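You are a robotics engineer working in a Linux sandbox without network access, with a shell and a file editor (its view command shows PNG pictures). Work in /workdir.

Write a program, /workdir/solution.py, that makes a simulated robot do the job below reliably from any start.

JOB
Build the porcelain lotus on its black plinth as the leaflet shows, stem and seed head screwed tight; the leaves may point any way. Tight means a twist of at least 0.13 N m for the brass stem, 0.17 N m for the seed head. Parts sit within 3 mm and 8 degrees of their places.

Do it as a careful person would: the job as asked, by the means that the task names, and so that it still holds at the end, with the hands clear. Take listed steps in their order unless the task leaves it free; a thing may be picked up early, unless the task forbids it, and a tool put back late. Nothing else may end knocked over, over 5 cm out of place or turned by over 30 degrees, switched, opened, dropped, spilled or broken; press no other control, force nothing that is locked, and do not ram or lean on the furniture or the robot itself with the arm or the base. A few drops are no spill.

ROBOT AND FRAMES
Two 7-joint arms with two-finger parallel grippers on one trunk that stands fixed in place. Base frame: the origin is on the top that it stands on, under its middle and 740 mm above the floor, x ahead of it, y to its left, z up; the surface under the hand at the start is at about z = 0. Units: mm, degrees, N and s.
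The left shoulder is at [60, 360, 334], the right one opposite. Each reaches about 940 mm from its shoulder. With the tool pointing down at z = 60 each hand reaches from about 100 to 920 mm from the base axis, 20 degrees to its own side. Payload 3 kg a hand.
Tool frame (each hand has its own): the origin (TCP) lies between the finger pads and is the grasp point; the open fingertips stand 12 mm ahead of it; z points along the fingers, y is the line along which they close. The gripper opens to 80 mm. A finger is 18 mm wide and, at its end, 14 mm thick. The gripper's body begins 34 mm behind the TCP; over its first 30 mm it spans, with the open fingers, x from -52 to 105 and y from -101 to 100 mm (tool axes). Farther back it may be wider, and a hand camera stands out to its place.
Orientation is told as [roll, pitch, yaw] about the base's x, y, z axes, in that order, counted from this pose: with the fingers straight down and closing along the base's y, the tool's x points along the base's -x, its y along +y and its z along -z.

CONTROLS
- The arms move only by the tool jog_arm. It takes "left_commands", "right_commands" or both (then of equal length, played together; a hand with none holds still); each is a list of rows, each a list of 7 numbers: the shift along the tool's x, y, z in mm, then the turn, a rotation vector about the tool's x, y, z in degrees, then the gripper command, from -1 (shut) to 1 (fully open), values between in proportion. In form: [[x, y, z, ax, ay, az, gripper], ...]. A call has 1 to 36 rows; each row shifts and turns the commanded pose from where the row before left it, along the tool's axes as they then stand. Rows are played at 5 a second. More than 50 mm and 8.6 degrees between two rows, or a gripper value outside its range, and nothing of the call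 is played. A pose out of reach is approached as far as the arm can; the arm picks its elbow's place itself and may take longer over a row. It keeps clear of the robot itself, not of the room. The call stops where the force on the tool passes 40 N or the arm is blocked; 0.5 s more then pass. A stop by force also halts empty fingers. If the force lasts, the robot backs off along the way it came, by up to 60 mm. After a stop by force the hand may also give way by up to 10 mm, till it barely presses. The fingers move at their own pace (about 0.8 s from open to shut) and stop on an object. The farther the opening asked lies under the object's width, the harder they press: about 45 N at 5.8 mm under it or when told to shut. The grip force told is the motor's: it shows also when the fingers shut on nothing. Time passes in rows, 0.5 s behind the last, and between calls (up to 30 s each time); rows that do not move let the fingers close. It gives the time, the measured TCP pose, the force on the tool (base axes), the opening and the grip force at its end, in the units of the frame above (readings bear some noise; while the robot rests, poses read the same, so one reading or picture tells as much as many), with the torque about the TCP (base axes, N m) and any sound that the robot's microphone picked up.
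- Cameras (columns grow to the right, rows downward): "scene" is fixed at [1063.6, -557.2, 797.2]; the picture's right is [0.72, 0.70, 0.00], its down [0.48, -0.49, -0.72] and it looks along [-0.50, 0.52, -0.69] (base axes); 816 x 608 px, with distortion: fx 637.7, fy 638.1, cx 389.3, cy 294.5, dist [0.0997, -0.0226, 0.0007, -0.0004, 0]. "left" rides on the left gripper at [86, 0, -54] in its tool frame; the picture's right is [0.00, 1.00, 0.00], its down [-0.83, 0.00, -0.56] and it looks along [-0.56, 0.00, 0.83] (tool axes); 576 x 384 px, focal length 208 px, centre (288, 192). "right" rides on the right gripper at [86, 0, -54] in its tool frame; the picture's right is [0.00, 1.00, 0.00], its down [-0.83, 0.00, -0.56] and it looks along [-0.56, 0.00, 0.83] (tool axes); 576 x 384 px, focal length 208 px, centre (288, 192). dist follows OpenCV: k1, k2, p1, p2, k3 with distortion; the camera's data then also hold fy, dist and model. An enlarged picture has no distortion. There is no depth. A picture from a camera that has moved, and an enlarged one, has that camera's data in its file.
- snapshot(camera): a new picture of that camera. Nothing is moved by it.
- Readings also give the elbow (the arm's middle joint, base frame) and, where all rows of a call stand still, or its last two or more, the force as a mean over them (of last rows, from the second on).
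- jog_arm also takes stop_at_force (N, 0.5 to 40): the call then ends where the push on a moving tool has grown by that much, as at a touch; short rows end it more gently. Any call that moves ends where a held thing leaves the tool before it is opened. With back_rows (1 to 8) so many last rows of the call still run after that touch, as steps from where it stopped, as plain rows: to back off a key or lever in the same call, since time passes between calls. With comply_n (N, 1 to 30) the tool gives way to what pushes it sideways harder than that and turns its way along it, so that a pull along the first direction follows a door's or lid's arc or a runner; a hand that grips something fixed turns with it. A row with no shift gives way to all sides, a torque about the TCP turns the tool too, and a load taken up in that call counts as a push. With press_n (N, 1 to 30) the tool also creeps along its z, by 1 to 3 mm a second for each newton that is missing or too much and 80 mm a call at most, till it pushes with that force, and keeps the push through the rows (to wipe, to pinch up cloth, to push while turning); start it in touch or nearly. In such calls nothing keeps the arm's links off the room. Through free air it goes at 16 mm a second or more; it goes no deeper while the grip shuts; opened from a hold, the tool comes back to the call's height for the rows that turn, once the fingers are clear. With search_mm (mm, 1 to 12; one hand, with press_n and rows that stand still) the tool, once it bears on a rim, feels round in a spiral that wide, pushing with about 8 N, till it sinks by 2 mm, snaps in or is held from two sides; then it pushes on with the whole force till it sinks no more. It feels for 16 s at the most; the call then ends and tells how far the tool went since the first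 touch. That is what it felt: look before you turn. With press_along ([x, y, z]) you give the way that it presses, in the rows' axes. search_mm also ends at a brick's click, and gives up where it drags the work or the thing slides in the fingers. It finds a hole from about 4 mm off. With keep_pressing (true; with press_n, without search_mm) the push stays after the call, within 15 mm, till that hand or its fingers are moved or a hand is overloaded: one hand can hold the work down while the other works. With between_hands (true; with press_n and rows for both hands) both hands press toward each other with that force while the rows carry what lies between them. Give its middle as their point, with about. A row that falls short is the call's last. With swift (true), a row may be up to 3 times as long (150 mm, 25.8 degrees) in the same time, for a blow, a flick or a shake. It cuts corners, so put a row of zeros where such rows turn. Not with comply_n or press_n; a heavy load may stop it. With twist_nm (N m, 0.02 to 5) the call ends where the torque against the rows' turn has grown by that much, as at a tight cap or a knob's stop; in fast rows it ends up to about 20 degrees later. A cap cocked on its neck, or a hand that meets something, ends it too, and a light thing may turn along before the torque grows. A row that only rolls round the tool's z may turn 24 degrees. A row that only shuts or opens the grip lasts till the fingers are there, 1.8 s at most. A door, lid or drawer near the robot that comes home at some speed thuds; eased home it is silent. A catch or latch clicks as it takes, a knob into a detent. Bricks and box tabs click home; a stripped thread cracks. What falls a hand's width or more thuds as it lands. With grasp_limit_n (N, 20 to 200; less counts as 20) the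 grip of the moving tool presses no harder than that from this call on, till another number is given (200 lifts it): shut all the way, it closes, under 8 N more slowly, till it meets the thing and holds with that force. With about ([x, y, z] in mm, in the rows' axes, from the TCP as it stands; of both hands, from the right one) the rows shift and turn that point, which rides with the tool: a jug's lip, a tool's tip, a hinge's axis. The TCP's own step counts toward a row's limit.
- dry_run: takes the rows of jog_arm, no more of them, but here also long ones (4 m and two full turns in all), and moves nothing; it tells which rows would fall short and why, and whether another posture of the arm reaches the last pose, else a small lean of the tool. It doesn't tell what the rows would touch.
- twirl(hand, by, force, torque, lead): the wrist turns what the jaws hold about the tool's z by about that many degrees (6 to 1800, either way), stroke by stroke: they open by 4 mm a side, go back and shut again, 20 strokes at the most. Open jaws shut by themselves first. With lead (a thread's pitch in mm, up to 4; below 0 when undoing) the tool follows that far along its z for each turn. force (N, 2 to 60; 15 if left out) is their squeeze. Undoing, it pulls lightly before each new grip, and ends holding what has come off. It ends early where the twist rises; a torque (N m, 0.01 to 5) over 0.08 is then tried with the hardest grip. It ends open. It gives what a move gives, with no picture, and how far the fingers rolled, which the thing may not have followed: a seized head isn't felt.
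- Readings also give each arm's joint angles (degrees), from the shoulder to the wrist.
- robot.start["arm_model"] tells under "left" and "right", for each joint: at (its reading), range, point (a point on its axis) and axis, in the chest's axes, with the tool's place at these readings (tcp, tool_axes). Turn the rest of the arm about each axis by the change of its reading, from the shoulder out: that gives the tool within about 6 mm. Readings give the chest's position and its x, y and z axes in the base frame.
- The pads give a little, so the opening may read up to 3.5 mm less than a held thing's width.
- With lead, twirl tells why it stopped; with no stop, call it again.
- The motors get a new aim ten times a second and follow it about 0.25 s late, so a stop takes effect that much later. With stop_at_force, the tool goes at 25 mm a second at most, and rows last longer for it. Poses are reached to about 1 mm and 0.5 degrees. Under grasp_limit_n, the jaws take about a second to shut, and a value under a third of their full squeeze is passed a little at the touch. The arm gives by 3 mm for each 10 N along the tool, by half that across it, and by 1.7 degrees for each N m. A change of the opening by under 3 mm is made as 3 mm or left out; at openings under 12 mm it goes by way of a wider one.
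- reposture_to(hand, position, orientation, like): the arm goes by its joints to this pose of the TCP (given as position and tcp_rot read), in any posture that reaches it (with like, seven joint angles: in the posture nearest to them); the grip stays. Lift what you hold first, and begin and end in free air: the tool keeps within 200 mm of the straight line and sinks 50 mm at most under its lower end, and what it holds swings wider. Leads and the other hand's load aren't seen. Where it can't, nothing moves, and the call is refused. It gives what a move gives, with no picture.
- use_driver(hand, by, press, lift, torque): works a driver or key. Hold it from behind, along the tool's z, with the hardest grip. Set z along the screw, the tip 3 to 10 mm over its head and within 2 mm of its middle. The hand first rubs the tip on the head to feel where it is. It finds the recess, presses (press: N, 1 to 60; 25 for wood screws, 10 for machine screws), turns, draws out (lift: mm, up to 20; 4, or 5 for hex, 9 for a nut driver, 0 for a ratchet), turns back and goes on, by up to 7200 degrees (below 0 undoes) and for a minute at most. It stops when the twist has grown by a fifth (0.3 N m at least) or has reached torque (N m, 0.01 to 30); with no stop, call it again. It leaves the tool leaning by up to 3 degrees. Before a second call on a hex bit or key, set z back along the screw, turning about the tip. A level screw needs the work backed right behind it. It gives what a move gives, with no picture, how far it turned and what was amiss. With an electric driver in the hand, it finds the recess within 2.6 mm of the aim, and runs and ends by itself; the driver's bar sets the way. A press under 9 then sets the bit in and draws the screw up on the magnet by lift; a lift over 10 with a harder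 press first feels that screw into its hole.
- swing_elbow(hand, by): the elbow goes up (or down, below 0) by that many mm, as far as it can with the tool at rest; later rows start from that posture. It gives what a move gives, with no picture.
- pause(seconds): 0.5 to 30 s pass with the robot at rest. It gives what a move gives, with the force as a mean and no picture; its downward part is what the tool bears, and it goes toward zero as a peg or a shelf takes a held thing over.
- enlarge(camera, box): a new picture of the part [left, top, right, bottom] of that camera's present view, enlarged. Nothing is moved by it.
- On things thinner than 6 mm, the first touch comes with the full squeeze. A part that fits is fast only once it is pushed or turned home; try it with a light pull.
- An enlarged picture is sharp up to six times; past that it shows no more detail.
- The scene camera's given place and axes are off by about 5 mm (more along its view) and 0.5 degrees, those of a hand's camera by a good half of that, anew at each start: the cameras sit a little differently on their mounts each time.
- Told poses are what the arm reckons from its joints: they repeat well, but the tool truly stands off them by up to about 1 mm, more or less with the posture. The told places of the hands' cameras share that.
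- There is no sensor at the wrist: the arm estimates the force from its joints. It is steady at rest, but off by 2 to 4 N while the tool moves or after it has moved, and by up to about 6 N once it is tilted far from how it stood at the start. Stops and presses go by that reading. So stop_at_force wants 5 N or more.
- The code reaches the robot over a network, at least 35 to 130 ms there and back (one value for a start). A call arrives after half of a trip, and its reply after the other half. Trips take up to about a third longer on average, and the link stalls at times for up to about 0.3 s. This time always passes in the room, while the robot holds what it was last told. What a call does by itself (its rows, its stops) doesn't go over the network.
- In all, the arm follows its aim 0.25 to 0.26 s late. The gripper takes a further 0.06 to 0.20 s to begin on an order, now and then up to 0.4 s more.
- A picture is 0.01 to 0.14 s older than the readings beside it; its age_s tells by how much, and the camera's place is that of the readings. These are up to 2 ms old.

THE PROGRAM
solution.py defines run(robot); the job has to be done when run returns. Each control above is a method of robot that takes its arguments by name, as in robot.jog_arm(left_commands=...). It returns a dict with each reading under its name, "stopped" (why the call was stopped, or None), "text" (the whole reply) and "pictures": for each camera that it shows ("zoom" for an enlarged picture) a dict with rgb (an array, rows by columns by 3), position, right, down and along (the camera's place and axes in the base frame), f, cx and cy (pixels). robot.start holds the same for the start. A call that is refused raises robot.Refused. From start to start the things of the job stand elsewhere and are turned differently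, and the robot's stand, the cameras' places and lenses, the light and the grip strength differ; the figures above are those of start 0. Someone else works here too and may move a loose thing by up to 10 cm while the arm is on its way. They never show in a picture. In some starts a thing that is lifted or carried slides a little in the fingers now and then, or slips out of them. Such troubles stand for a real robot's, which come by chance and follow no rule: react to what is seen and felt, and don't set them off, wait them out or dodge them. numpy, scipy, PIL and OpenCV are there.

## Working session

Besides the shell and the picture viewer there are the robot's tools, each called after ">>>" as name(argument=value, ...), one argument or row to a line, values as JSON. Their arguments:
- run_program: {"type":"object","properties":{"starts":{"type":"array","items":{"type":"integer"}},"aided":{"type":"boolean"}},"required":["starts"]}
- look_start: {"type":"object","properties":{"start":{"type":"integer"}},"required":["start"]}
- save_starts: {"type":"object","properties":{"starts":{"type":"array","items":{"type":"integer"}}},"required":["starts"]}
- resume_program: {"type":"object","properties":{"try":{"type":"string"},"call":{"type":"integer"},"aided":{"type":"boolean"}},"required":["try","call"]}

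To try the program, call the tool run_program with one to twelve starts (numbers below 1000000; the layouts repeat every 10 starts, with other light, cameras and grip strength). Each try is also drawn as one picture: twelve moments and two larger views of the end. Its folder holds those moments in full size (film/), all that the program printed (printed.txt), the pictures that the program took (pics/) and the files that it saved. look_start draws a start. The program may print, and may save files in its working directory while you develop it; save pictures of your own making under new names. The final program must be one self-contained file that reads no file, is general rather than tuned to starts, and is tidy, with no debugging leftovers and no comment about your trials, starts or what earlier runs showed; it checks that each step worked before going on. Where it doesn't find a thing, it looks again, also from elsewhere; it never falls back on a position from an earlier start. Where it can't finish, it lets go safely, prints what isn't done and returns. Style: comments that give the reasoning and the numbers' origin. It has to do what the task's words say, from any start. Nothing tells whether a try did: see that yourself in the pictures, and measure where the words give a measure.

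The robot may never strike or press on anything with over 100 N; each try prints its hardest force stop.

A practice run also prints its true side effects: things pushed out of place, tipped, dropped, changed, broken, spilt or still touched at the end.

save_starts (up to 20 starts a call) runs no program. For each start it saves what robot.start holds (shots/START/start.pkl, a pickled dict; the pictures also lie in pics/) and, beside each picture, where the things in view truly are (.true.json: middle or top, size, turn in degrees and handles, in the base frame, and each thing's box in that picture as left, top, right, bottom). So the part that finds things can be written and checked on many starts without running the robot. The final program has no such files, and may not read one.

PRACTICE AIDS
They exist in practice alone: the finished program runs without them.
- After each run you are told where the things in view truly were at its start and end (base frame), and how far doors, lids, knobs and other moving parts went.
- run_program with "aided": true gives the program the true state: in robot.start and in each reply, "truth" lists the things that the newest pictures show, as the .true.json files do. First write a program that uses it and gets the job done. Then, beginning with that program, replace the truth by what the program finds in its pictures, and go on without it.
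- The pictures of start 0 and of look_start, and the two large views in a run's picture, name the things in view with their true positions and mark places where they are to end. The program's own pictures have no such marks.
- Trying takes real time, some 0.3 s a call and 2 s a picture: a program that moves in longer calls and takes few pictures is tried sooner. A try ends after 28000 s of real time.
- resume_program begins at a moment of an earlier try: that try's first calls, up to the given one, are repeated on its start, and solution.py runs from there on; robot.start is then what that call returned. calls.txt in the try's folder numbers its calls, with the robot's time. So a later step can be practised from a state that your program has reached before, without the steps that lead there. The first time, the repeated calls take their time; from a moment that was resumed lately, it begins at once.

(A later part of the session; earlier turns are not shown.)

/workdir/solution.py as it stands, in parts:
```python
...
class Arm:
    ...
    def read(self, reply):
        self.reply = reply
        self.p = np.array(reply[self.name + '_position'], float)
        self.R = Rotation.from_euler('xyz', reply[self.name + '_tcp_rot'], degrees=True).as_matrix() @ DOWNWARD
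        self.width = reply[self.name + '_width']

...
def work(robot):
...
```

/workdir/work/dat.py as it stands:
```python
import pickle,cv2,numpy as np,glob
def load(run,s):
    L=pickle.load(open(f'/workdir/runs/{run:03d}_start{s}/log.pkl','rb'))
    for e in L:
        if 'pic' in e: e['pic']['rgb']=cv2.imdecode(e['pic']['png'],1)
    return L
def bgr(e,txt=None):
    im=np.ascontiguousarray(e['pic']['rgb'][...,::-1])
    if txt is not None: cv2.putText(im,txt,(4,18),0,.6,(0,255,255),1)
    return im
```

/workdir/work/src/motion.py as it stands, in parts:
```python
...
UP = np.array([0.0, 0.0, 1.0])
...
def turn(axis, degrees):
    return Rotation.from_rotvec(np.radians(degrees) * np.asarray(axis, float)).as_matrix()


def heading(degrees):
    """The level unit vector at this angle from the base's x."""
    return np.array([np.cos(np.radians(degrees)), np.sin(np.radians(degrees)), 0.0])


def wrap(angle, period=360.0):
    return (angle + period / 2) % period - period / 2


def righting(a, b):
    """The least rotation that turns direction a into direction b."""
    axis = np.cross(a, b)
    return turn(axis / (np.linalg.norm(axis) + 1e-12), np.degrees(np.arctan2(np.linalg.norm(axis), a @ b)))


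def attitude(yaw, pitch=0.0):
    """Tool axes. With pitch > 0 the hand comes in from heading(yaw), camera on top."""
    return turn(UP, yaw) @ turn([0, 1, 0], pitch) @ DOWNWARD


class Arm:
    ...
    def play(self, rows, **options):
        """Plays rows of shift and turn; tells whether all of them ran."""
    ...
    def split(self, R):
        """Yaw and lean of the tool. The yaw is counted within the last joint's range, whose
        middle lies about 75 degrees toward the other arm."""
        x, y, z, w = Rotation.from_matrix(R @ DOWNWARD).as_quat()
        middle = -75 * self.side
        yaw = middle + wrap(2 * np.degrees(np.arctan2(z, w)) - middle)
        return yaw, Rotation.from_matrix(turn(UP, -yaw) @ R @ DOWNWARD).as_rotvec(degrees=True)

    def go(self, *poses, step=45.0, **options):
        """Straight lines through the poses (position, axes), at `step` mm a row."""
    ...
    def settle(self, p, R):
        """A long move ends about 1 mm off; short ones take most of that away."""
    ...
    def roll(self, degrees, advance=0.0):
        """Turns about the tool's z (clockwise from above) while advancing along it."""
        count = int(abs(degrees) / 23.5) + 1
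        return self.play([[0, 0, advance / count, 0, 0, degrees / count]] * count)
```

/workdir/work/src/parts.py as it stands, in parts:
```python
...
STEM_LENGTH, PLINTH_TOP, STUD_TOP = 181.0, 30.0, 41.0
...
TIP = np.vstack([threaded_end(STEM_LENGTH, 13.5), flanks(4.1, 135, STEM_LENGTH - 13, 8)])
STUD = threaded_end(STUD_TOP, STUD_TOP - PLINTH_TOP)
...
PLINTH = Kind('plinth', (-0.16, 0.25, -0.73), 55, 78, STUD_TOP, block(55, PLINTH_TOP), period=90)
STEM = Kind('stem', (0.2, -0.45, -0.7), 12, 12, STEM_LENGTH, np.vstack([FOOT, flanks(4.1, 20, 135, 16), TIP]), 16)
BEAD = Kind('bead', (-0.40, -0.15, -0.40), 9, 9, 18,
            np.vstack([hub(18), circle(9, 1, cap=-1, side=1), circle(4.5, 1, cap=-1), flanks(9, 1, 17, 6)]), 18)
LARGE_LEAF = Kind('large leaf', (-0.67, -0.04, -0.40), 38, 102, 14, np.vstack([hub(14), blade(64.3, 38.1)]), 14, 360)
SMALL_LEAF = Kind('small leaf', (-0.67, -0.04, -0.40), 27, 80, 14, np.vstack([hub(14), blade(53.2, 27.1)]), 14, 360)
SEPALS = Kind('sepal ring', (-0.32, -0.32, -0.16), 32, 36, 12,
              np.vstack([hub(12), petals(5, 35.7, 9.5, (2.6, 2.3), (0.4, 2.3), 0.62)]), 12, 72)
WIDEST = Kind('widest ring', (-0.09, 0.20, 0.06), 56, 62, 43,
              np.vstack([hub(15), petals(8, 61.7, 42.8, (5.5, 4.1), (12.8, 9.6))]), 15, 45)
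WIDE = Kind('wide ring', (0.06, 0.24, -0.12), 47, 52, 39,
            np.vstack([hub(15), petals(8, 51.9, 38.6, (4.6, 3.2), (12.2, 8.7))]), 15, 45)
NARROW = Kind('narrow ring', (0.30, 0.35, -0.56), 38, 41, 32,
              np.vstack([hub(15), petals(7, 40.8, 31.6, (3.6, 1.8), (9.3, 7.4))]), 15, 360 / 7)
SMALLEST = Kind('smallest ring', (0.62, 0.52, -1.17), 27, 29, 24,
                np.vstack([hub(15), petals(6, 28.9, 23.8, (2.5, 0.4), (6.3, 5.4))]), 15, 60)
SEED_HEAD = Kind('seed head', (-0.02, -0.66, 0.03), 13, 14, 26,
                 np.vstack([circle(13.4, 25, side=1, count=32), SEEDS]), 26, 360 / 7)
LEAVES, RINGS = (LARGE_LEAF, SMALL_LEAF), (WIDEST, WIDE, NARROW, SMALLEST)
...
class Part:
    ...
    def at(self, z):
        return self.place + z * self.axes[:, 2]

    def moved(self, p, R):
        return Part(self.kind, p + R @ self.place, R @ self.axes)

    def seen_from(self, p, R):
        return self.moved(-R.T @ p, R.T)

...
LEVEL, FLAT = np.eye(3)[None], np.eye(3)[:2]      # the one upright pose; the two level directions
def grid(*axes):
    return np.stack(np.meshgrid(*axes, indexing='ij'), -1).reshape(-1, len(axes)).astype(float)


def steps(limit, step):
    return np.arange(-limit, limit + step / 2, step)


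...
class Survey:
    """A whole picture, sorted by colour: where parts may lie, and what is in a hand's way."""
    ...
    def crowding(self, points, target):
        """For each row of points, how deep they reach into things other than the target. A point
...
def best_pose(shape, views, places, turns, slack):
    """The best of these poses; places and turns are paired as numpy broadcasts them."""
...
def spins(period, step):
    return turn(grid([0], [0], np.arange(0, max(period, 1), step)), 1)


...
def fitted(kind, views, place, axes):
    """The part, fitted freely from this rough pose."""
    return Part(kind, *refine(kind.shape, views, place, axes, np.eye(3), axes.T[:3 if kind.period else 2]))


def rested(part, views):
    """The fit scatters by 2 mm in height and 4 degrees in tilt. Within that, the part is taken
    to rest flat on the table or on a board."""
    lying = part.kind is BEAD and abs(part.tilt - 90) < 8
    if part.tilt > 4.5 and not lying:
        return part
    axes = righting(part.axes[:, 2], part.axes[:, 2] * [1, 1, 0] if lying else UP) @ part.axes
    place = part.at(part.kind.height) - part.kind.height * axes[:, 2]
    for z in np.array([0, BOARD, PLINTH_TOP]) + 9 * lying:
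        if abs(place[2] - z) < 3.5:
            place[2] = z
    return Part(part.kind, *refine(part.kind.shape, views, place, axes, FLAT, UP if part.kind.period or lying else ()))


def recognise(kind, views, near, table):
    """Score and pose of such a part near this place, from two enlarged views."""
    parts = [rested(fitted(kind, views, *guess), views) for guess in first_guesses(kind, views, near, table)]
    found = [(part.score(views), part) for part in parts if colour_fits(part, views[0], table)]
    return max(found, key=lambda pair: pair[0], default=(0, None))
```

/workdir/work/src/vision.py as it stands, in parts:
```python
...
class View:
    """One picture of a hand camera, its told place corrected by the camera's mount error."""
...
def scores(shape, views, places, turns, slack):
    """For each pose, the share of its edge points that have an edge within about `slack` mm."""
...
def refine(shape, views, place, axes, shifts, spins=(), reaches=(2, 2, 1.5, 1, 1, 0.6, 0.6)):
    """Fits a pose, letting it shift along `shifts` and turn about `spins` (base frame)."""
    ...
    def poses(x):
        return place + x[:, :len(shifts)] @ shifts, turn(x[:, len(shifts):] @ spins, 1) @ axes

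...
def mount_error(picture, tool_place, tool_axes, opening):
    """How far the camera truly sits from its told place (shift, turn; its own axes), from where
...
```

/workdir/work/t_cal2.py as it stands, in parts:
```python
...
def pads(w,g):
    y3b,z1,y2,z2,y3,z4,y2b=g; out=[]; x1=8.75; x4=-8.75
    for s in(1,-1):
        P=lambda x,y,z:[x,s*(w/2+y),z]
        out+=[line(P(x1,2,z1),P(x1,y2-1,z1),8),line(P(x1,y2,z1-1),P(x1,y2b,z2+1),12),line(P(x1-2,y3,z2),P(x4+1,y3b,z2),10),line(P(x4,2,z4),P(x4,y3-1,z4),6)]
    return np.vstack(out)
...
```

```bash
cd /workdir/work; sed -i 's/if abs(place\[2\] - z) < 3.5:/if abs(place[2] - z) < 4.5:/; s/The fit scatters by 2 mm in height/The fit scatters by 3 mm in height/' src/parts.py
cat > src/hand.py <<'E'


# ---------------------------------------------------------------- a hand with its camera

class Setback(Exception):
    """A step did not work."""


def hand_points(opening):
    """Points that fill the hand (tool frame), from boxes measured on its pictures."""
    w = opening / 2
    boxes = [((-9, 9), (w, w + 14), (-10, 9)), ((-9, 9), (w + 4, w + 28), (-35, -10)),      # finger
             ((-18, 18), (0, 101), (-107, -35)), ((-52, -18), (0, 17), (-81, -44)),         # palm, box on its back
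             ((-40, 40), (0, 40), (-200, -107)), ((80, 108), (0, 13), (-80, -50))]          # wrist, camera
    stalk = np.linspace([29, 0, -88], [80, 0, -67], 20)
    half = np.vstack([stalk] + [grid(*[np.linspace(a, b, int((b - a) / 6) + 2) for a, b in box]) for box in boxes])
    return np.vstack([half, half * [1, -1, 1]])


TRAVEL = 255.0      # TCP height that carries any part over the stem's tip (211) and the stem over any part
LOOKOUTS = [(500, 330, 470, 22), (400, 330, 430, 34), (600, 330, 380, 16), (480, 520, 400, 22), (480, 150, 400, 22)]


class Hand(Arm):
    """A lookout is a camera place (x, y on the hand's own side, z) and the hand's pitch. The
    first one shows that whole side of the table and is out of the other hand's way."""

    def __init__(self, robot, name):
        super().__init__(robot, name)
        self.mount, self.held = np.zeros(6), None
        told = View(robot.start['pictures'][name], self.mount)
        self.lens_place, self.lens_axes = self.R.T @ (told.eye - self.p), self.R.T @ told.axes
        self.f, self.centre = told.f, told.centre

    def move(self, *poses, **options):
        if not self.go(*poses, **options) or np.linalg.norm(self.p - poses[-1][0]) > 8:
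            raise Setback(f'the {self.name} hand did not get through: {self.reply["stopped"]}')

    def camera_at(self, place, pitch):
        R = attitude(0, pitch)
        return place - R @ self.lens_place, R

    def to_lookout(self, lookout=LOOKOUTS[0]):
        x, y, z, pitch = lookout
        pose = self.camera_at(np.array([x, y * self.side, z]), pitch)
        if np.linalg.norm(pose[0] - self.p) > 5:
            self.opening = 80.0
            self.move(pose)

    def picture(self, box=None):
        """The camera's picture, whole or enlarged. Its told place gives the tool's pose anew."""
        if box is None:
            picture = self.robot.snapshot(camera=self.name)['pictures'][self.name]
        else:
            picture = self.robot.enlarge(camera=self.name, box=[int(v) for v in box])['pictures']['zoom']
        self.p = picture['position'] - self.R @ self.lens_place
        return picture

    def calibrate(self):
        for lookout in LOOKOUTS:
            self.to_lookout(lookout)
            self.mount, score = mount_error(self.picture([144, 192, 432, 384]), self.p, self.R, self.opening)
            if score > 0.6:
                return
        raise Setback(f'the {self.name} camera does not show its fingers')

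    def survey(self):
        return Survey(View(self.picture(), self.mount))

    def zoom(self, points, margin):
        """An enlarged view of these points and so many mm around them."""
        around = np.reshape(points, (-1, 1, 3)) + margin * np.vstack([np.eye(3), -np.eye(3)])
        q = ((around.reshape(-1, 3) - self.p) @ self.R - self.lens_place) @ self.lens_axes - self.mount[:3]
        pixels = self.centre + self.f * q[:, :2] / np.maximum(q[:, 2:], 1)
        low, high = pixels.min(0), pixels.max(0)
        half = np.clip(np.ceil(max((high - low) / [6, 4])), 16, 96) * np.array([3, 2])      # from 1 to 6 times
        middle = np.clip(np.round((low + high) / 2), half, [576, 384] - half)
        return View(self.picture([*(middle - half), *(middle + half)]), self.mount)

    def stereo(self, points, margin):
        """Two views from 140 mm apart, with the fingers at travelling height."""
        x, y, _ = np.reshape(points, (-1, 3)).mean(0)
        views = []
        for dy in (70, -70) if self.p[1] > y else (-70, 70):
            self.move(self.camera_at(np.array([x - 50, y + dy, TRAVEL + 90]), 20))
            views.append(self.zoom(points, margin))
        return views

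    def rise(self):
        """Straight up to travelling height."""
        if self.p[2] < TRAVEL - 5:
            self.move((self.p * [1, 1, 0] + TRAVEL * UP, self.R))

    def let_go(self):
        """Opens by 4 mm a side and draws back along the fingers."""
        self.grip(self.width + 8)
        self.held = None
        self.move((self.p - 40 * self.R[:, 2], self.R), step=25)
        self.rise()

    def swivel(self, centre, degrees, advance=0.0):
        """Turns clockwise (from above) about the upright through centre, sinking by advance."""
        fractions = np.linspace(0, 1, int(degrees / 7.5) + 2)[1:]
        return self.go(*[(centre + turn(UP, -f * degrees) @ (self.p - centre) - f * advance * UP,
                          turn(UP, -f * degrees) @ self.R) for f in fractions])

    def look_in_hand(self):
        """Finds how the held part sits now: it may have slid or turned between the pads."""
        kind, was = self.held.kind, self.held
        if self.width < GRIPS[kind].width - 5:
            self.held = None
            raise Setback(f'the {kind.name} slipped out')
        view = self.zoom(was.moved(self.p, self.R).points, 8)
        lever = np.linalg.norm(was.points, axis=1).mean()
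        slides = grid(steps(6, 1.5), [0], steps(6, 1.5)) if kind is not STEM else grid(steps(2, 2), [0], np.arange(-9, 33, 1.5))
        swings = turn(grid([0], steps(10 if kind is STEM else 30, 30 / int(lever / 1.5 + 1)), [0]), 1)
        places = self.p + (swings @ was.place + slides[:, None]) @ self.R.T
        place, axes = best_pose(kind.shape[::2], [view], places, self.R @ swings @ was.axes, 1.2)
        part = fitted(kind, [view], place, axes)
        if part.score([view]) < SURE:
            raise Setback(f'the {kind.name} cannot be made out in the hand')
        self.held = part.seen_from(self.p, self.R)

    def upright(self, yaw):
        """Tool axes near this yaw that hold the part upright."""
        axis = self.held.axes[:, 2]
        R = attitude(yaw, np.degrees(np.arctan2(axis[0], -axis[2])))
        return righting(R @ axis, UP) @ R
E
cat > src/job.py <<'E'


# ---------------------------------------------------------------- the job

@dataclass
class Grip:
    height: float           # of the TCP over the part's underside; the fingertips stay off its petals or stalk
    pitch: float            # at 40 degrees the stem passes the palm, and the hand still clears the table
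    width: float            # what the jaws read on it
    opening: float          # for the approach
    force: float = 200      # no limit


GRIPS = {STEM: Grip(155, 0, 8, 30), BEAD: Grip(17.5, 40, 17, 32), LARGE_LEAF: Grip(17.5, 40, 17, 32),
         SMALL_LEAF: Grip(17.5, 40, 17, 32), SEPALS: Grip(17.5, 0, 17, 26), WIDEST: Grip(20.5, 0, 17, 25),
         WIDE: Grip(20.5, 0, 17, 25), NARROW: Grip(22.5, 0, 17, 24),
         SMALLEST: Grip(26, 0, 57, 70, 20),     # too tight for fingers inside: by two opposite tips
         SEED_HEAD: Grip(24, 0, 26, 40, 24)}

ORDER = (STEM, BEAD, LARGE_LEAF, BEAD, SMALL_LEAF, BEAD, SEPALS, WIDEST, WIDE, NARROW, SMALLEST, SEED_HEAD)
PETAL_YAWS = {SEPALS: 90, WIDEST: 0, WIDE: 22.5, NARROW: 90, SMALLEST: 0}      # the leaflet's view from above
DRAG = {SEPALS: 0, WIDEST: 0, WIDE: 0, NARROW: 0, SMALLEST: 0}
TURNS, LEAD = {STEM: 4, SEED_HEAD: 6}, 1.25        # from resting on the thread to the hard stop; M8
TIP_TOP = PLINTH_TOP + STEM_LENGTH
SURE = 0.4          # a part that is there scores 0.45 to 0.9, a wrong guess under 0.35
PECKS = [0 * UP] * 2 + [r * heading(a) for r in (1.2, 2.4) for a in range(0, 360, 60)]


class Lotus:
    def __init__(self, robot):
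        self.hands = [Hand(robot, 'right'), Hand(robot, 'left')]
        self.plinth, self.stack = None, []

    def other(self, hand):
        return self.hands[hand is self.hands[0]]

    @property
    def level(self):
        """The height at which the next part belongs."""
        return PLINTH_TOP + sum(kind.height for kind in self.stack)

    # ------------------------------------------------ finding

    def find_plinth(self, hand, survey):
        """From the side, where the flower hides little of it. Tells whether it was seen."""
        for _, spot in survey.spots(PLINTH)[:2]:
            view = hand.zoom(spot, 110)
            places = spot * [1, 1, 0] + grid(steps(30, 3), steps(30, 3), [0])[:, None]
            place, axes = best_pose(PLINTH.shape[::2], [view], places, spins(90, 4), 2.5)
            plinth = Part(PLINTH, *refine(PLINTH.shape, [view], place, axes, FLAT, UP, (4, 3, 2, 1.5, 1, 1)))
            if plinth.score([view]) > SURE:
                self.plinth = plinth
                return True
        return False

    def surveys(self, lookout):
        """What both hands see from this lookout, and the plinth's present place."""
        for hand in self.hands:
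            hand.to_lookout()
        surveys = {}
        for hand in self.hands:
            hand.to_lookout(lookout)
            surveys[hand] = hand.survey()
        return surveys

    def find(self, kind):
        """Such a part, the hand on its side, and that hand's survey."""
        for lookout in LOOKOUTS:
            surveys = self.surveys(lookout)
            if not any(self.find_plinth(*pair) for pair in surveys.items()):
                continue
            spots = [(merit, spot, hand) for hand in self.hands for merit, spot in surveys[hand].spots(kind)
                     if (spot - self.plinth.place)[1] * hand.side > -20]
            for _, spot, hand in sorted(spots, key=lambda found: -found[0]):
                if self.on_flower(spot, surveys[hand].view.eye):
                    continue
                self.other(hand).to_lookout()
                points = [spot, spot + UP * kind.top] if kind is STEM else spot
                views = hand.stereo(points, kind.reach + 22 - 0.5 * kind.size * (kind in LEAVES))
                score, part = recognise(kind, views, spot, surveys[hand].table)
                if score > SURE and (not self.stack or np.hypot(*(part.place - self.plinth.place)[:2]) > 30):
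                    return hand, part, surveys[hand]
        raise Setback(f'no {kind.name} is to be seen')

    def on_flower(self, spot, eye):
        """Whether the line of sight to this spot passes the parts that are on the stem."""
        sight = np.linspace(spot, eye, 60)
        sight = sight[sight[:, 2] < self.level]
        return len(self.stack) > 1 and np.hypot(*(sight - self.plinth.place)[:, :2].T).min() < 30

    # ------------------------------------------------ picking up

    def grasps(self, hand, part):
        """TCP poses that hold the part so that it can go on the stem."""
        grip, kind = GRIPS[part.kind], part.kind
        if part.tilt > 60:      # a bead on its side: from above, with its bore along the tool's x
            yaw = np.degrees(np.arctan2(part.axes[1, 2], part.axes[0, 2]))
            return [(part.at(9) + 3 * UP, attitude(yaw + way)) for way in (0, 180)]
        yaws = (part.yaw + steps(30, 10) if kind in LEAVES else           # the blade lies under the hand
                part.yaw + np.arange(30, 360, 60) if kind is SMALLEST else np.arange(0, 360, 10))
        return [(part.at(grip.height), righting(UP, part.axes[:, 2]) @ attitude(yaw, grip.pitch)) for yaw in yaws]

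    def choose_grasp(self, hand, part, survey, avoid):
        """The grasp whose way in and out is the clearest, with the wrist well inside its range."""
        points, costs = hand_points(GRIPS[part.kind].opening), []
        grasps = self.grasps(hand, part)
        for p, R in grasps:
            way = p + np.array([0 * UP, -20 * R[:, 2], -60 * R[:, 2], 90 * UP])
            body = way[:, None] + points @ R.T
            radius, z = np.hypot(*(body - self.plinth.place)[..., :2].T), body[..., 2].T
            flower = np.sum((z < TIP_TOP + 15) & (radius < np.where(z < 125, 115, 75))) * bool(self.stack)
            yaw = hand.split(R)[0]
            bearing = np.degrees(np.arctan2(p[1] - 360 * hand.side, p[0] - 60))        # from the shoulder
            strain = max(abs(yaw - bearing + 45 * hand.side) - 140, 0) * 100           # joint 7: 164 either way
            wish = abs(wrap(yaw - part.yaw)) * 3 if part.kind in LEAVES else abs(yaw - 0.8 * GRIPS[part.kind].pitch * hand.side)
            tried = sum(abs(wrap(yaw - before)) < 15 for before in avoid)
            costs.append(survey.crowding(body, part).sum() + 50 * flower + strain + 0.2 * wish + 300 * tried)
        return grasps[np.argmin(costs)]

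    def pick_up(self, hand, part, survey, avoid):
        kind, grip = part.kind, GRIPS[part.kind]
        p, R = self.choose_grasp(hand, part, survey, avoid)
        avoid.append(hand.split(R)[0])
        hand.opening = grip.opening
        before = p - 60 * R[:, 2]
        hand.move((before * [1, 1, 0] + TRAVEL * UP, R), (before, R))

        view = hand.zoom(part.points, 10)        # someone may have moved it meanwhile
        place, _ = best_pose(kind.shape, [view], part.place + grid(steps(6, 1), steps(6, 1), [0]), part.axes, 1)
        seen = Part(kind, *refine(kind.shape, [view], place, part.axes, FLAT, UP if kind.period else ()))
        if seen.score([view]) < SURE:
            raise Setback(f'the {kind.name} is no longer where it was')
        p = p + seen.place - part.place
        hand.move((p - 35 * R[:, 2], R))
        if not (hand.go((p - 3 * R[:, 2], R), stop_at_force=10) and hand.settle(p, R)):
            hand.go((before, R), step=20)
            raise Setback(f'something is in the way to the {kind.name}')

        hand.grip(0, grasp_limit_n=grip.force)
        if abs(hand.width - grip.width) > 4:
            hand.let_go()
            raise Setback(f'the jaws did not close on the {kind.name}')
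        if seen.tilt > 60 and seen.axes[:, 2] @ R[:, 0] < 0:       # a bead's two ends are alike
            seen = Part(kind, seen.at(kind.height), seen.axes @ turn([1, 0, 0], 180))
        hand.held, hand.source = seen.seen_from(hand.p, hand.R), (hand.p, hand.R)
        hand.held.place[1] -= hand.held.at(min(grip.height, kind.top))[1]      # the jaws centre it
        hand.move((hand.p + 20 * UP, hand.R), step=10)
        hand.rise()

    def put_back(self, hand):
        """Sets the held part down where it came from; the stem, whose peg is hard to meet, on the plinth."""
        p, R = hand.source
        if hand.held.kind is STEM:
            R = hand.upright(0)
            p = self.plinth.at(PLINTH_TOP) + [0, 33 * hand.side, 0] - R @ hand.held.place
        hand.rise()
        hand.go((p * [1, 1, 0] + TRAVEL * UP, R), (p + 35 * UP, R))
        hand.go((p, R), stop_at_force=7)
        hand.let_go()

    # ------------------------------------------------ threading

    def threading_axes(self, hand):
        """Tool axes that hold the part upright and turned as it is to sit."""
        kind, axis = hand.held.kind, hand.held.axes[:, 2]
        yaw = 0.8 * np.degrees(np.arctan2(axis[0], -axis[2])) * hand.side      # a leaning hand comes from its own side
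        if kind in LEAVES or kind in PETAL_YAWS:
            wanted = 35 if kind in LEAVES else wrap(self.plinth.yaw, 90) + PETAL_YAWS[kind] + DRAG[kind]
            yaw += wrap(wanted - hand.held.moved(0, hand.upright(yaw)).yaw, kind.period)
        return hand.upright(yaw)

    def sight_post(self, hand):
        """The foot of the upright through the stud or the stem's tip, as this hand sees it."""
        shape, base = (TIP, PLINTH_TOP * UP) if self.stack else (STUD, 0 * UP)
        view = hand.zoom(self.plinth.place + base + shape[0, 2] * UP, 22)
        places = self.plinth.place + base + grid(steps(8, 0.8), steps(8, 0.8), [0])
        place, axes = refine(shape, [view], *best_pose(shape, [view], places, LEVEL, 0.7), FLAT, reaches=(1, 1, 0.6, 0.4))
        if scores(shape, [view], place[None], LEVEL, 0.3)[0] > SURE:
            return place - base

    def lowest_base(self, hand):
        """How low the held part can be brought: onto its seat, unless the stem's tip meets the
        hand or the hand meets the parts below before that."""
        kind = hand.held.kind
        if kind in TURNS:
            return self.level + TURNS[kind] * LEAD + (kind is SEED_HEAD) * -0.5
        body = (hand_points(hand.width) - hand.held.place) @ hand.held.axes
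        over_bore = body[np.hypot(body[:, 0], body[:, 1]) < 6, 2]
        return max(self.level, self.level + 4 - body[:, 2].min(), TIP_TOP + 4 - over_bore.min(initial=TIP_TOP))

    def thread(self, hand):
        """Brings the held part down over the stud or the stem. Gives the foot of its upright."""
        kind = hand.held.kind
        top = TIP_TOP if self.stack else STUD_TOP
        post = None
        for offset in PECKS:
            if post is None:
                post = self.approach(hand, top)
            hand.look_in_hand()
            R = self.threading_axes(hand)
            p = post + offset - R @ hand.held.place
            lowest = self.lowest_base(hand)
            hand.settle(p + (top + 5) * UP, R)
            hand.go((p + (lowest - 3 * (kind in TURNS)) * UP, R), stop_at_force=6)
            base = hand.held.moved(hand.p, hand.R).place[2]
            if base < max((top + lowest) / 2 - 0.5, top - 9):
                return post
            hand.move((p + (top + 8) * UP, R), step=10)
        raise Setback(f'the {kind.name} does not go on')

    def approach(self, hand, top):
        """Looks at the post from 60 mm aside, where the held part does not hide it, then hovers over it."""
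        for lookout in LOOKOUTS:
            R = self.threading_axes(hand)
            yaw, lean = hand.split(R)
            aside, steep = 60 * heading(yaw), attitude(yaw, min(np.linalg.norm(lean), 40))
            hand.move((self.plinth.place + aside + TRAVEL * UP, steep))
            hand.look_in_hand()
            hover = (top + 12) * UP - R @ hand.held.place
            hand.move((self.plinth.place + aside + hover, steep))
            post = self.sight_post(hand)
            if post is not None:
                hand.move((post + hover, R))
                return post
            hand.rise()         # the plinth may have been moved
            hand.move((np.array([500, 330 * hand.side, TRAVEL + 60]), steep))
            self.other(hand).to_lookout(lookout)
            self.find_plinth(self.other(hand), self.other(hand).survey())
            self.other(hand).to_lookout()
        raise Setback('the top of the stem is not to be seen')

    def inspect(self, hand, kind, post):
        """The pose of the part that was just put on, sought along the whole stem."""
        wanted = Part(kind, post + self.level * UP, np.eye(3))
        views = hand.stereo(wanted.at(kind.top / 2) if kind is not STEM else wanted.points, kind.reach + 15)
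        places = wanted.place + grid(steps(1.5, 1.5), steps(1.5, 1.5), np.arange(-4, 30, 2))[:, None]
        place, axes = best_pose(kind.shape[::2], views, places, spins(kind.period, 4), 1.5)
        part = Part(kind, *refine(kind.shape, views, place, axes, np.eye(3), UP if kind.period else ()))
        if part.score(views) < SURE or abs(part.place[2] - self.level) > 4:
            raise Setback(f'the {kind.name} is not in its place')
        return part

    # ------------------------------------------------ screwing

    def hold_plinth(self, hand):
        """The plinth is loose and would turn along: shut fingers press on its front corner, the
        hand lying low, under the petals and the other hand. Gives the way back."""
        corner = self.plinth.place + 61 * heading(45 * hand.side + wrap(self.plinth.yaw, 90))
        R, out = attitude(80 * hand.side, 68), np.array([0, hand.side, 0])
        way = [(corner + 100 * out + 200 * UP, R), (corner + 35 * out + 80 * UP, R), (corner + 52 * UP, R)]
        hand.opening = 0.0
        hand.move(*way)
        hand.play([[0] * 6] * 3, press_n=15, press_along=[float(v) for v in -UP @ hand.R], keep_pressing=True)
        return way[::-1]

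    def screw(self, hand, post):
        """Screws the held part home in strokes of 270 degrees, which joint 7 allows at the plinth."""
        kind, grip = hand.held.kind, GRIPS[hand.held.kind]
        helper = self.other(hand)
        way_back = self.hold_plinth(helper)
        first, last = 135 - 85 * hand.side, -135 - 85 * hand.side
        left = 360.0 * TURNS[kind]
        stroke = min(hand.split(hand.R)[0] - last, 90)
        hand.swivel(post, stroke, stroke * LEAD / 360)
        left -= stroke
        hand.held = None
        while left > -30:
            stroke = min(left + 31, 270)
            hand.grip(grip.width + 12)
            hand.settle(post + (self.level + max(left, 0) * LEAD / 360 + grip.height) * UP, attitude(first))
            hand.grip(0, grasp_limit_n=24)
            if abs(hand.width - grip.width) > 4:
                raise Setback(f'the {kind.name} is not on its thread')
            hand.roll(stroke, min(stroke, max(left, 0)) * LEAD / 360)
            left -= stroke
        hand.grip(grip.width + 14)
        hand.move((post + (TRAVEL + 10) * UP, hand.R))
        if kind is STEM:
            self.tighten_foot(hand, post)
        helper.move(*way_back)
        helper.to_lookout()

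    def tighten_foot(self, hand, post):
        """The pads slip on the 8 mm rod at about 0.13 N m; on the 24 mm foot they give three times that."""
        yaw = 90 * hand.side + 12
        R = attitude(yaw, 68)
        p, back = post + (PLINTH_TOP + 16) * UP + 6.5 * heading(yaw), 45 * heading(yaw)
        over = p * [1, 1, 0] + 2.7 * back + TRAVEL * UP
        hand.opening = 36.0
        hand.move((over, R), (p + back + 40 * UP, R), (p + back, R))
        for _ in range(2):
            hand.settle(p, R)
            hand.grip(0, grasp_limit_n=24)
            hand.swivel(post, 24)
            hand.grip(36)
        hand.move((p, R), (p + back, R), (p + back + 40 * UP, R), (over, R))

    # ------------------------------------------------ the whole

    def add(self, kind, avoid):
        hand, part, survey = self.find(kind)
        self.pick_up(hand, part, survey, avoid)
        post = self.thread(hand)
        if kind in TURNS:
            self.screw(hand, post)
        else:
            hand.let_go()
        self.inspect(hand, kind, post)
        self.stack.append(kind)

    def clear_hands(self):
        for hand in self.hands:
            if hand.held is not None and hand.width > 3:
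                self.put_back(hand)
            hand.held = None
            if hand.p[2] < TRAVEL - 5:
                hand.let_go()
            hand.to_lookout()

    def build(self):
        for hand in self.hands:
            hand.calibrate()
        for kind in ORDER:
            avoid = []
            for tries_left in range(4, -1, -1):
                try:
                    self.add(kind, avoid)
                    break
                except Setback as setback:
                    print(setback)
                    self.clear_hands()
                    if not tries_left:
                        raise
        self.clear_hands()


def run(robot):
    lotus = Lotus(robot)
    try:
        lotus.build()
    except (Setback, robot.Refused) as reason:
        print('Stopped:', reason)
        print('Not done:', ', '.join(kind.name for kind in ORDER[len(lotus.stack):]))
E
cat > src/dev.py <<'E'


# ---- development logging
import pickle, functools, traceback, time as _time
_LOG, _TXT, _CTX = [], open('log.txt', 'w'), ['']
np.set_printoptions(suppress=True, precision=2, linewidth=200)
_NAMES = {'plinth': 'plinth', 'stem': 'brass', 'bead': 'bead', 'large leaf': 'large', 'small leaf': 'small lotus', 'sepal ring': 'sepal', 'widest ring': 'widest',
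          'wide ring': 'wide p', 'narrow ring': 'narrow', 'smallest ring': 'smallest', 'seed head': 'seed'}
_ST = dict(clock=0, truth=None)
def note(*a):
    print(f"[{_ST['clock']:6.1f}]", *a, file=_TXT, flush=True)
def _ps(p): return f'{p.kind.name} {p.place} ax {np.degrees(p.axes[:, 2])} yaw {p.yaw:.1f}'
def _tr(kind, near):
    T = [t for t in _ST['truth'] or [] if _NAMES[kind.name] in t['name']]
    if not T: return ''
    t = min(T, key=lambda t: np.linalg.norm(np.array(t['centre']) - near)); return f"TRUE {t['centre']} yaw {t['yaw']} tilt {t['tilt']}"
class _Spy:
    def __init__(s, robot): s._r = robot
    def __getattr__(s, n):
        f = getattr(s._r, n)
        if n in ('start', 'Refused'): return f
        def g(**k):
            r = f(**k)
            _ST['clock'] = r.get('clock', _ST['clock'])
            if r.get('truth'): _ST['truth'] = r['truth']
            if n == 'jog_arm':
                h = 'left' if 'left_commands' in k else 'right'
                snd = [l for l in r['text'].split('\n') if 'sound' in l.lower()]
                _LOG.append(dict(tag='jog', ctx=_CTX[-1], hand=h, clock=r['clock'], rows=k[h + '_commands'], opts={a: b for a, b in k.items() if 'commands' not in a},
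                                 r={a: b for a, b in r.items() if a not in ('pictures', 'truth')}))
                if r['stopped'] or snd or 'short' in r['text']: note('   jog', _CTX[-1], h, r['stopped'], snd, r[h + '_position'], r[h + '_force'], r[h + '_width'])
            return r
        return g
def _wrap(owner, name, after=None):
    f = owner[name] if isinstance(owner, dict) else getattr(owner, name)
    @functools.wraps(f)
    def g(*a, **k):
        _CTX.append(name)
        try:
            r = f(*a, **k)
        except Setback as e:
            if not hasattr(e, 'told'): e.told = note('SETBACK in', name, e)
            raise
        finally:
            _CTX.pop()
        if after: after(r, *a, **k)
        return r
    owner.__setitem__(name, g) if isinstance(owner, dict) else setattr(owner, name, g)
def _pic(pic, hand, box=None):
    d = {k: v for k, v in pic.items() if k != 'rgb'}; d['png'] = cv2.imencode('.jpg', pic['rgb'], [1, 96, cv2.IMWRITE_JPEG_SAMPLING_FACTOR, cv2.IMWRITE_JPEG_SAMPLING_FACTOR_444])[1]
    _ST['n'] = _ST.get('n', -1) + 1
    _LOG.append(dict(tag='pic', n=_ST['n'], ctx='/'.join(_CTX[1:]), hand=hand.name, p=hand.p.copy(), R=hand.R.copy(), width=hand.width, mount=hand.mount, pic=d, truth=_ST['truth'], clock=_ST['clock'],
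                     held=hand.held and (hand.held.kind.name, hand.held.place.copy(), hand.held.axes.copy()), step=_ST.get('step')))
_wrap(Hand, 'picture', _pic)
_wrap(Hand, 'calibrate', lambda r, h: note('mount', h.name, h.mount))
_score = Part.score
def _sc(p, views):
    s = _score(p, views); _ST['score'] = s
    if _CTX[-1] != 'recognise': note(f"  #{_ST['n']} {_CTX[-1]} {s:.2f}", _ps(p), _tr(p.kind, p.place))
    return s
Part.score = _sc
_wrap(globals(), 'recognise', lambda r, kind, views, near, table: note(f"  #{_ST['n']} recognise {kind.name} at {near} {r[0]:.2f}", r[1] and _ps(r[1]), _tr(kind, near)))
_wrap(Hand, 'look_in_hand', lambda r, h: note('    held', _ps(h.held), 'w', h.width))
_wrap(Lotus, 'choose_grasp', lambda r, s, h, *a: note('  grasp', h.name, r[0], h.split(r[1])))
_wrap(Lotus, 'pick_up', lambda r, s, h, *a: note('    picked', _ps(h.held), 'w', h.width, h.reply[h.name + '_grasp_force']))
_wrap(Lotus, 'sight_post', lambda r, s, h: note(f"  #{_ST['n']} post", r, 'plinth', s.plinth.place))
_wrap(Lotus, 'thread', lambda r, s, h: note('  threaded base', h.held.moved(h.p, h.R).place, 'lowest', round(s.lowest_base(h), 1), 'tcp', h.p, h.split(h.R), h.reply[h.name + '_force']))
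def _tq(r, h, *a):
    note('    turn', h.name, round(a[-2] if len(a) > 2 else a[-1] if np.ndim(a[0]) else a[0]), 'T', h.reply[h.name + '_ft_torque'], 'F', h.reply[h.name + '_force'], h.reply[h.name + '_grasp_force'], h.width, h.p)
_wrap(Hand, 'swivel', _tq); _wrap(Arm, 'roll', _tq)
_wrap(Lotus, 'hold_plinth', lambda r, s, h: note('  hold', h.name, h.p, h.reply[h.name + '_force']))
for _n in ('find', 'find_plinth', 'inspect', 'screw', 'tighten_foot', 'put_back', 'clear_hands', 'approach'): _wrap(Lotus, _n)
for _n in ('survey', 'let_go'): _wrap(Hand, _n)
_add = Lotus.add
def _add2(s, kind, *a):
    _ST['step'] = (len(s.stack), kind.name); note('==', len(s.stack), kind.name, 'elbows', [h.reply[h.name + '_elbow'] for h in s.hands]); return _add(s, kind, *a)
Lotus.add = _add2
_run = run
def run(robot):
    try:
        _run(_Spy(robot))
        note('END')
    except Exception:
        note(traceback.format_exc()); print(traceback.format_exc()[-600:])
    finally:
        pickle.dump(_LOG, open('log.pkl', 'wb'))
E
cat > build.sh <<'E'
#!/bin/sh
cd /workdir/work/src
if [ "$1" = final ]; then cat motion.py vision.py parts.py hand.py job.py > ../../solution.py
else cat motion.py vision.py parts.py hand.py job.py dev.py $1 > ../../solution.py; fi
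python3 -m py_compile ../../solution.py && wc -l ../../solution.py
E
chmod +x build.sh; ./build.sh; python3 -c "
import pickle;s=pickle.load(open(__import__('glob').glob('/workdir/shots/*/start.pkl')[0],'rb'));print(s.keys());print({k:v for k,v in s['pictures']['left'].items() if k!='rgb'})"; python3 - <<'E'
import sys; sys.path.insert(0,'/workdir/work')
from dat import *
e=load(14,20)[0]; print({k:v for k,v in e['pic'].items() if k not in('rgb','png')})
E
tail -3 /workdir/runs/014_start20/calls.txt | cut -c1-400
```

```text
1134 ../../solution.py
dict_keys(['stopped', 'text', 'clock', 'left_position', 'left_tcp_rot', 'left_force', 'left_ft_torque', 'left_width', 'left_grasp_force', 'left_joint angles', 'left_elbow', 'right_position', 'right_tcp_rot', 'right_force', 'right_ft_torque', 'right_width', 'right_grasp_force', 'right_joint angles', 'right_elbow', 'chest position', 'chest axes', 'pictures', 'arm_model'])
{'position': array([508.8, 247.2, 384. ]), 'right': array([ 1.1e-03,  1.0e+00, -1.0e-04]), 'down': array([ 0.8279, -0.0009,  0.5608]), 'along': array([ 5.608e-01, -8.000e-04, -8.279e-01]), 'f': 207.7, 'cx': 288.0, 'cy': 192.0, 'age_s': 0.033}
{'position': array([469.2, 300.5, 430.7]), 'right': array([-2.2e-03,  1.0e+00, -2.0e-04]), 'down': array([0.9769, 0.0022, 0.2136]), 'along': array([ 2.136e-01,  3.000e-04, -9.769e-01]), 'f': 207.7, 'cx': 288.0, 'cy': 192.0, 'age_s': 0.044}
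198 229.1 s enlarge
199 231.3 s jog_arm
200 231.5 s enlarge
```

```bash
cd /workdir/work; python3 - <<'E'
s=open('src/hand.py').read()
s=s.replace("""        self.p = picture['position'] - self.R @ self.lens_place
""","""        self.R = np.column_stack([picture['right'], picture['down'], picture['along']]) @ self.lens_axes.T
        self.p = picture['position'] - self.R @ self.lens_place
""")
open('src/hand.py','w').write(s)
s=open('src/job.py').read()
s=s.replace("""            hand.grip(grip.width + 12)
""","""            hand.grip(grip.width + 12)
            hand.roll(hand.split(hand.R)[0] - first)
""")
open('src/job.py','w').write(s)
E
./build.sh
```

```text
1136 ../../solution.py
```

>>> run_program(
  starts=[30,33],
  aided=true,
)

```text
start 30: the program ran to its end; ended at 261 s after 231 calls; force stops 0; side effects: none; picture: runs/015_start30/film.png
truly, at the start (base frame, mm): lotus plinth middle [470.0, -10.0, 21.0], turned 90.0 degrees; stem bead middle [699.0, -288.0, 9.0], turned -77.0 degrees; large lotus leaf middle [611.0, -337.0, 17.0], turned -93.0 degrees; stem bead middle [488.0, -414.0, 19.0], turned -119.0 degrees; small lotus leaf middle [516.0, -329.0, 17.0], turned -87.0 degrees; stem bead middle [495.0, -228.0, 19.0], turned 89.0 degrees; sepal ring middle [395.0, -415.0, 16.0], turned -170.0 degrees; widest petal ring middle [371.0, 353.0, 32.0], turned -42.0 degrees; wide petal ring middle [620.0, 231.0, 30.0], turned 99.0 degrees; narrow petal ring middle [590.0, 387.0, 26.0], turned 85.0 degrees; smallest petal ring middle [500.0, 213.0, 22.0], turned 89.0 degrees; brass stem middle [400.0, -236.0, 101.0], turned 179.0 degrees; seed head middle [405.0, 214.0, 23.0], turned 179.0 degrees; stem board middle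 [498.0, -308.0, 10.0], turned 89.0 degrees; petal board middle [521.0, 288.0, 5.0], turned 89.0 degrees; lotus leaflet middle [179.0, 12.0, 133.0], turned 88.0 degrees
truly, at the end (base frame, mm): lotus plinth middle [468.0, -9.0, 21.0], turned 90.0 degrees; stem bead middle [699.0, -288.0, 9.0], turned -77.0 degrees; large lotus leaf middle [611.0, -337.0, 17.0], turned -93.0 degrees; stem bead middle [468.0, -10.0, 73.0], turned -105.0 degrees; small lotus leaf middle [516.0, -329.0, 17.0], turned -87.0 degrees; stem bead middle [469.0, -9.0, 55.0], turned 85.0 degrees; sepal ring middle [395.0, -415.0, 16.0], turned -170.0 degrees; widest petal ring middle [371.0, 353.0, 32.0], turned -42.0 degrees; wide petal ring middle [620.0, 231.0, 30.0], turned 99.0 degrees; narrow petal ring middle [590.0, 387.0, 26.0], turned 85.0 degrees; smallest petal ring middle [500.0, 213.0, 22.0], turned 89.0 degrees; brass stem middle [468.0, -9.0, 121.0], turned -176.0 degrees; seed head middle [405.0, 214.0, 23.0], turned 179.0 degrees; petal board middle [521.0, 288.0, 5.0], turned 89.0 degrees; stem board middle [498.0, -308.0, 10.0], turned 89.0 degrees
the bead is not in its place
the bead is not in its place
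the right hand did not get through: None
the right hand did not get through: None
the right hand did not get through: None
Stopped: the right hand did not get through: None
Not done: bead, large leaf, bead, small leaf, bead, sepal ring, widest ring, wide ring, narrow ring, smallest ring, seed head

start 33: the program ran to its end; ended at 471 s after 352 calls; force stops 0; side effects: none; picture: runs/015_start33/film.png
truly, at the start (base frame, mm): lotus plinth middle [470.0, -10.0, 21.0], turned 90.0 degrees; stem bead middle [620.0, -220.0, 19.0], turned 90.0 degrees; large lotus leaf middle [608.0, -327.0, 17.0], turned -92.0 degrees; stem bead middle [587.0, -439.0, 9.0], turned 1.0 degrees; small lotus leaf middle [512.0, -321.0, 17.0], turned -86.0 degrees; stem bead middle [490.0, -220.0, 19.0], turned 90.0 degrees; sepal ring middle [408.0, -397.0, 16.0], turned -92.0 degrees; widest petal ring middle [380.0, 388.0, 32.0], turned -177.0 degrees; wide petal ring middle [595.0, 225.0, 30.0], turned 100.0 degrees; narrow petal ring middle [569.0, 432.0, 17.0], turned 72.0 degrees; smallest petal ring middle [475.0, 205.0, 22.0], turned 90.0 degrees; brass stem middle [395.0, -230.0, 101.0], turned 180.0 degrees; seed head middle [544.0, 342.0, 23.0], turned 116.0 degrees; petal board middle [495.0, 280.0, 5.0], turned 90.0 degrees; stem board middle [495.0, -300.0, 10.0], turned 90.0 degrees; lotus leaflet middle [174.0, 6.0, 133.0], turned 89.0 degrees
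truly, at the end (base frame, mm): lotus plinth middle [455.0, -125.0, 26.0], turned 75.0 degrees; stem bead middle [620.0, -220.0, 19.0], turned 90.0 degrees; large lotus leaf middle [608.0, -327.0, 17.0], turned -92.0 degrees; stem bead middle [587.0, -439.0, 9.0], turned 1.0 degrees; small lotus leaf middle [512.0, -321.0, 17.0], turned -86.0 degrees; stem bead middle [490.0, -220.0, 19.0], turned 90.0 degrees; sepal ring middle [408.0, -397.0, 16.0], turned -92.0 degrees; widest petal ring middle [380.0, 388.0, 32.0], turned -177.0 degrees; wide petal ring middle [595.0, 225.0, 30.0], turned 100.0 degrees; narrow petal ring middle [569.0, 432.0, 17.0], turned 72.0 degrees; smallest petal ring middle [475.0, 205.0, 22.0], turned 90.0 degrees; brass stem middle [455.0, -116.0, 126.0], turned 172.0 degrees; seed head middle [544.0, 342.0, 23.0], turned 116.0 degrees; stem board middle [495.0, -300.0, 10.0], turned 90.0 degrees; petal board middle [495.0, 280.0, 5.0], turned 90.0 degrees
the left hand did not get through: None
the top of the stem is not to be seen
the top of the stem is not to be seen
the top of the stem is not to be seen
the top of the stem is not to be seen
Stopped: the top of the stem is not to be seen
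Not done: stem, bead, large leaf, bead, small leaf, bead, sepal ring, widest ring, wide ring, narrow ring, smallest ring, seed head
```

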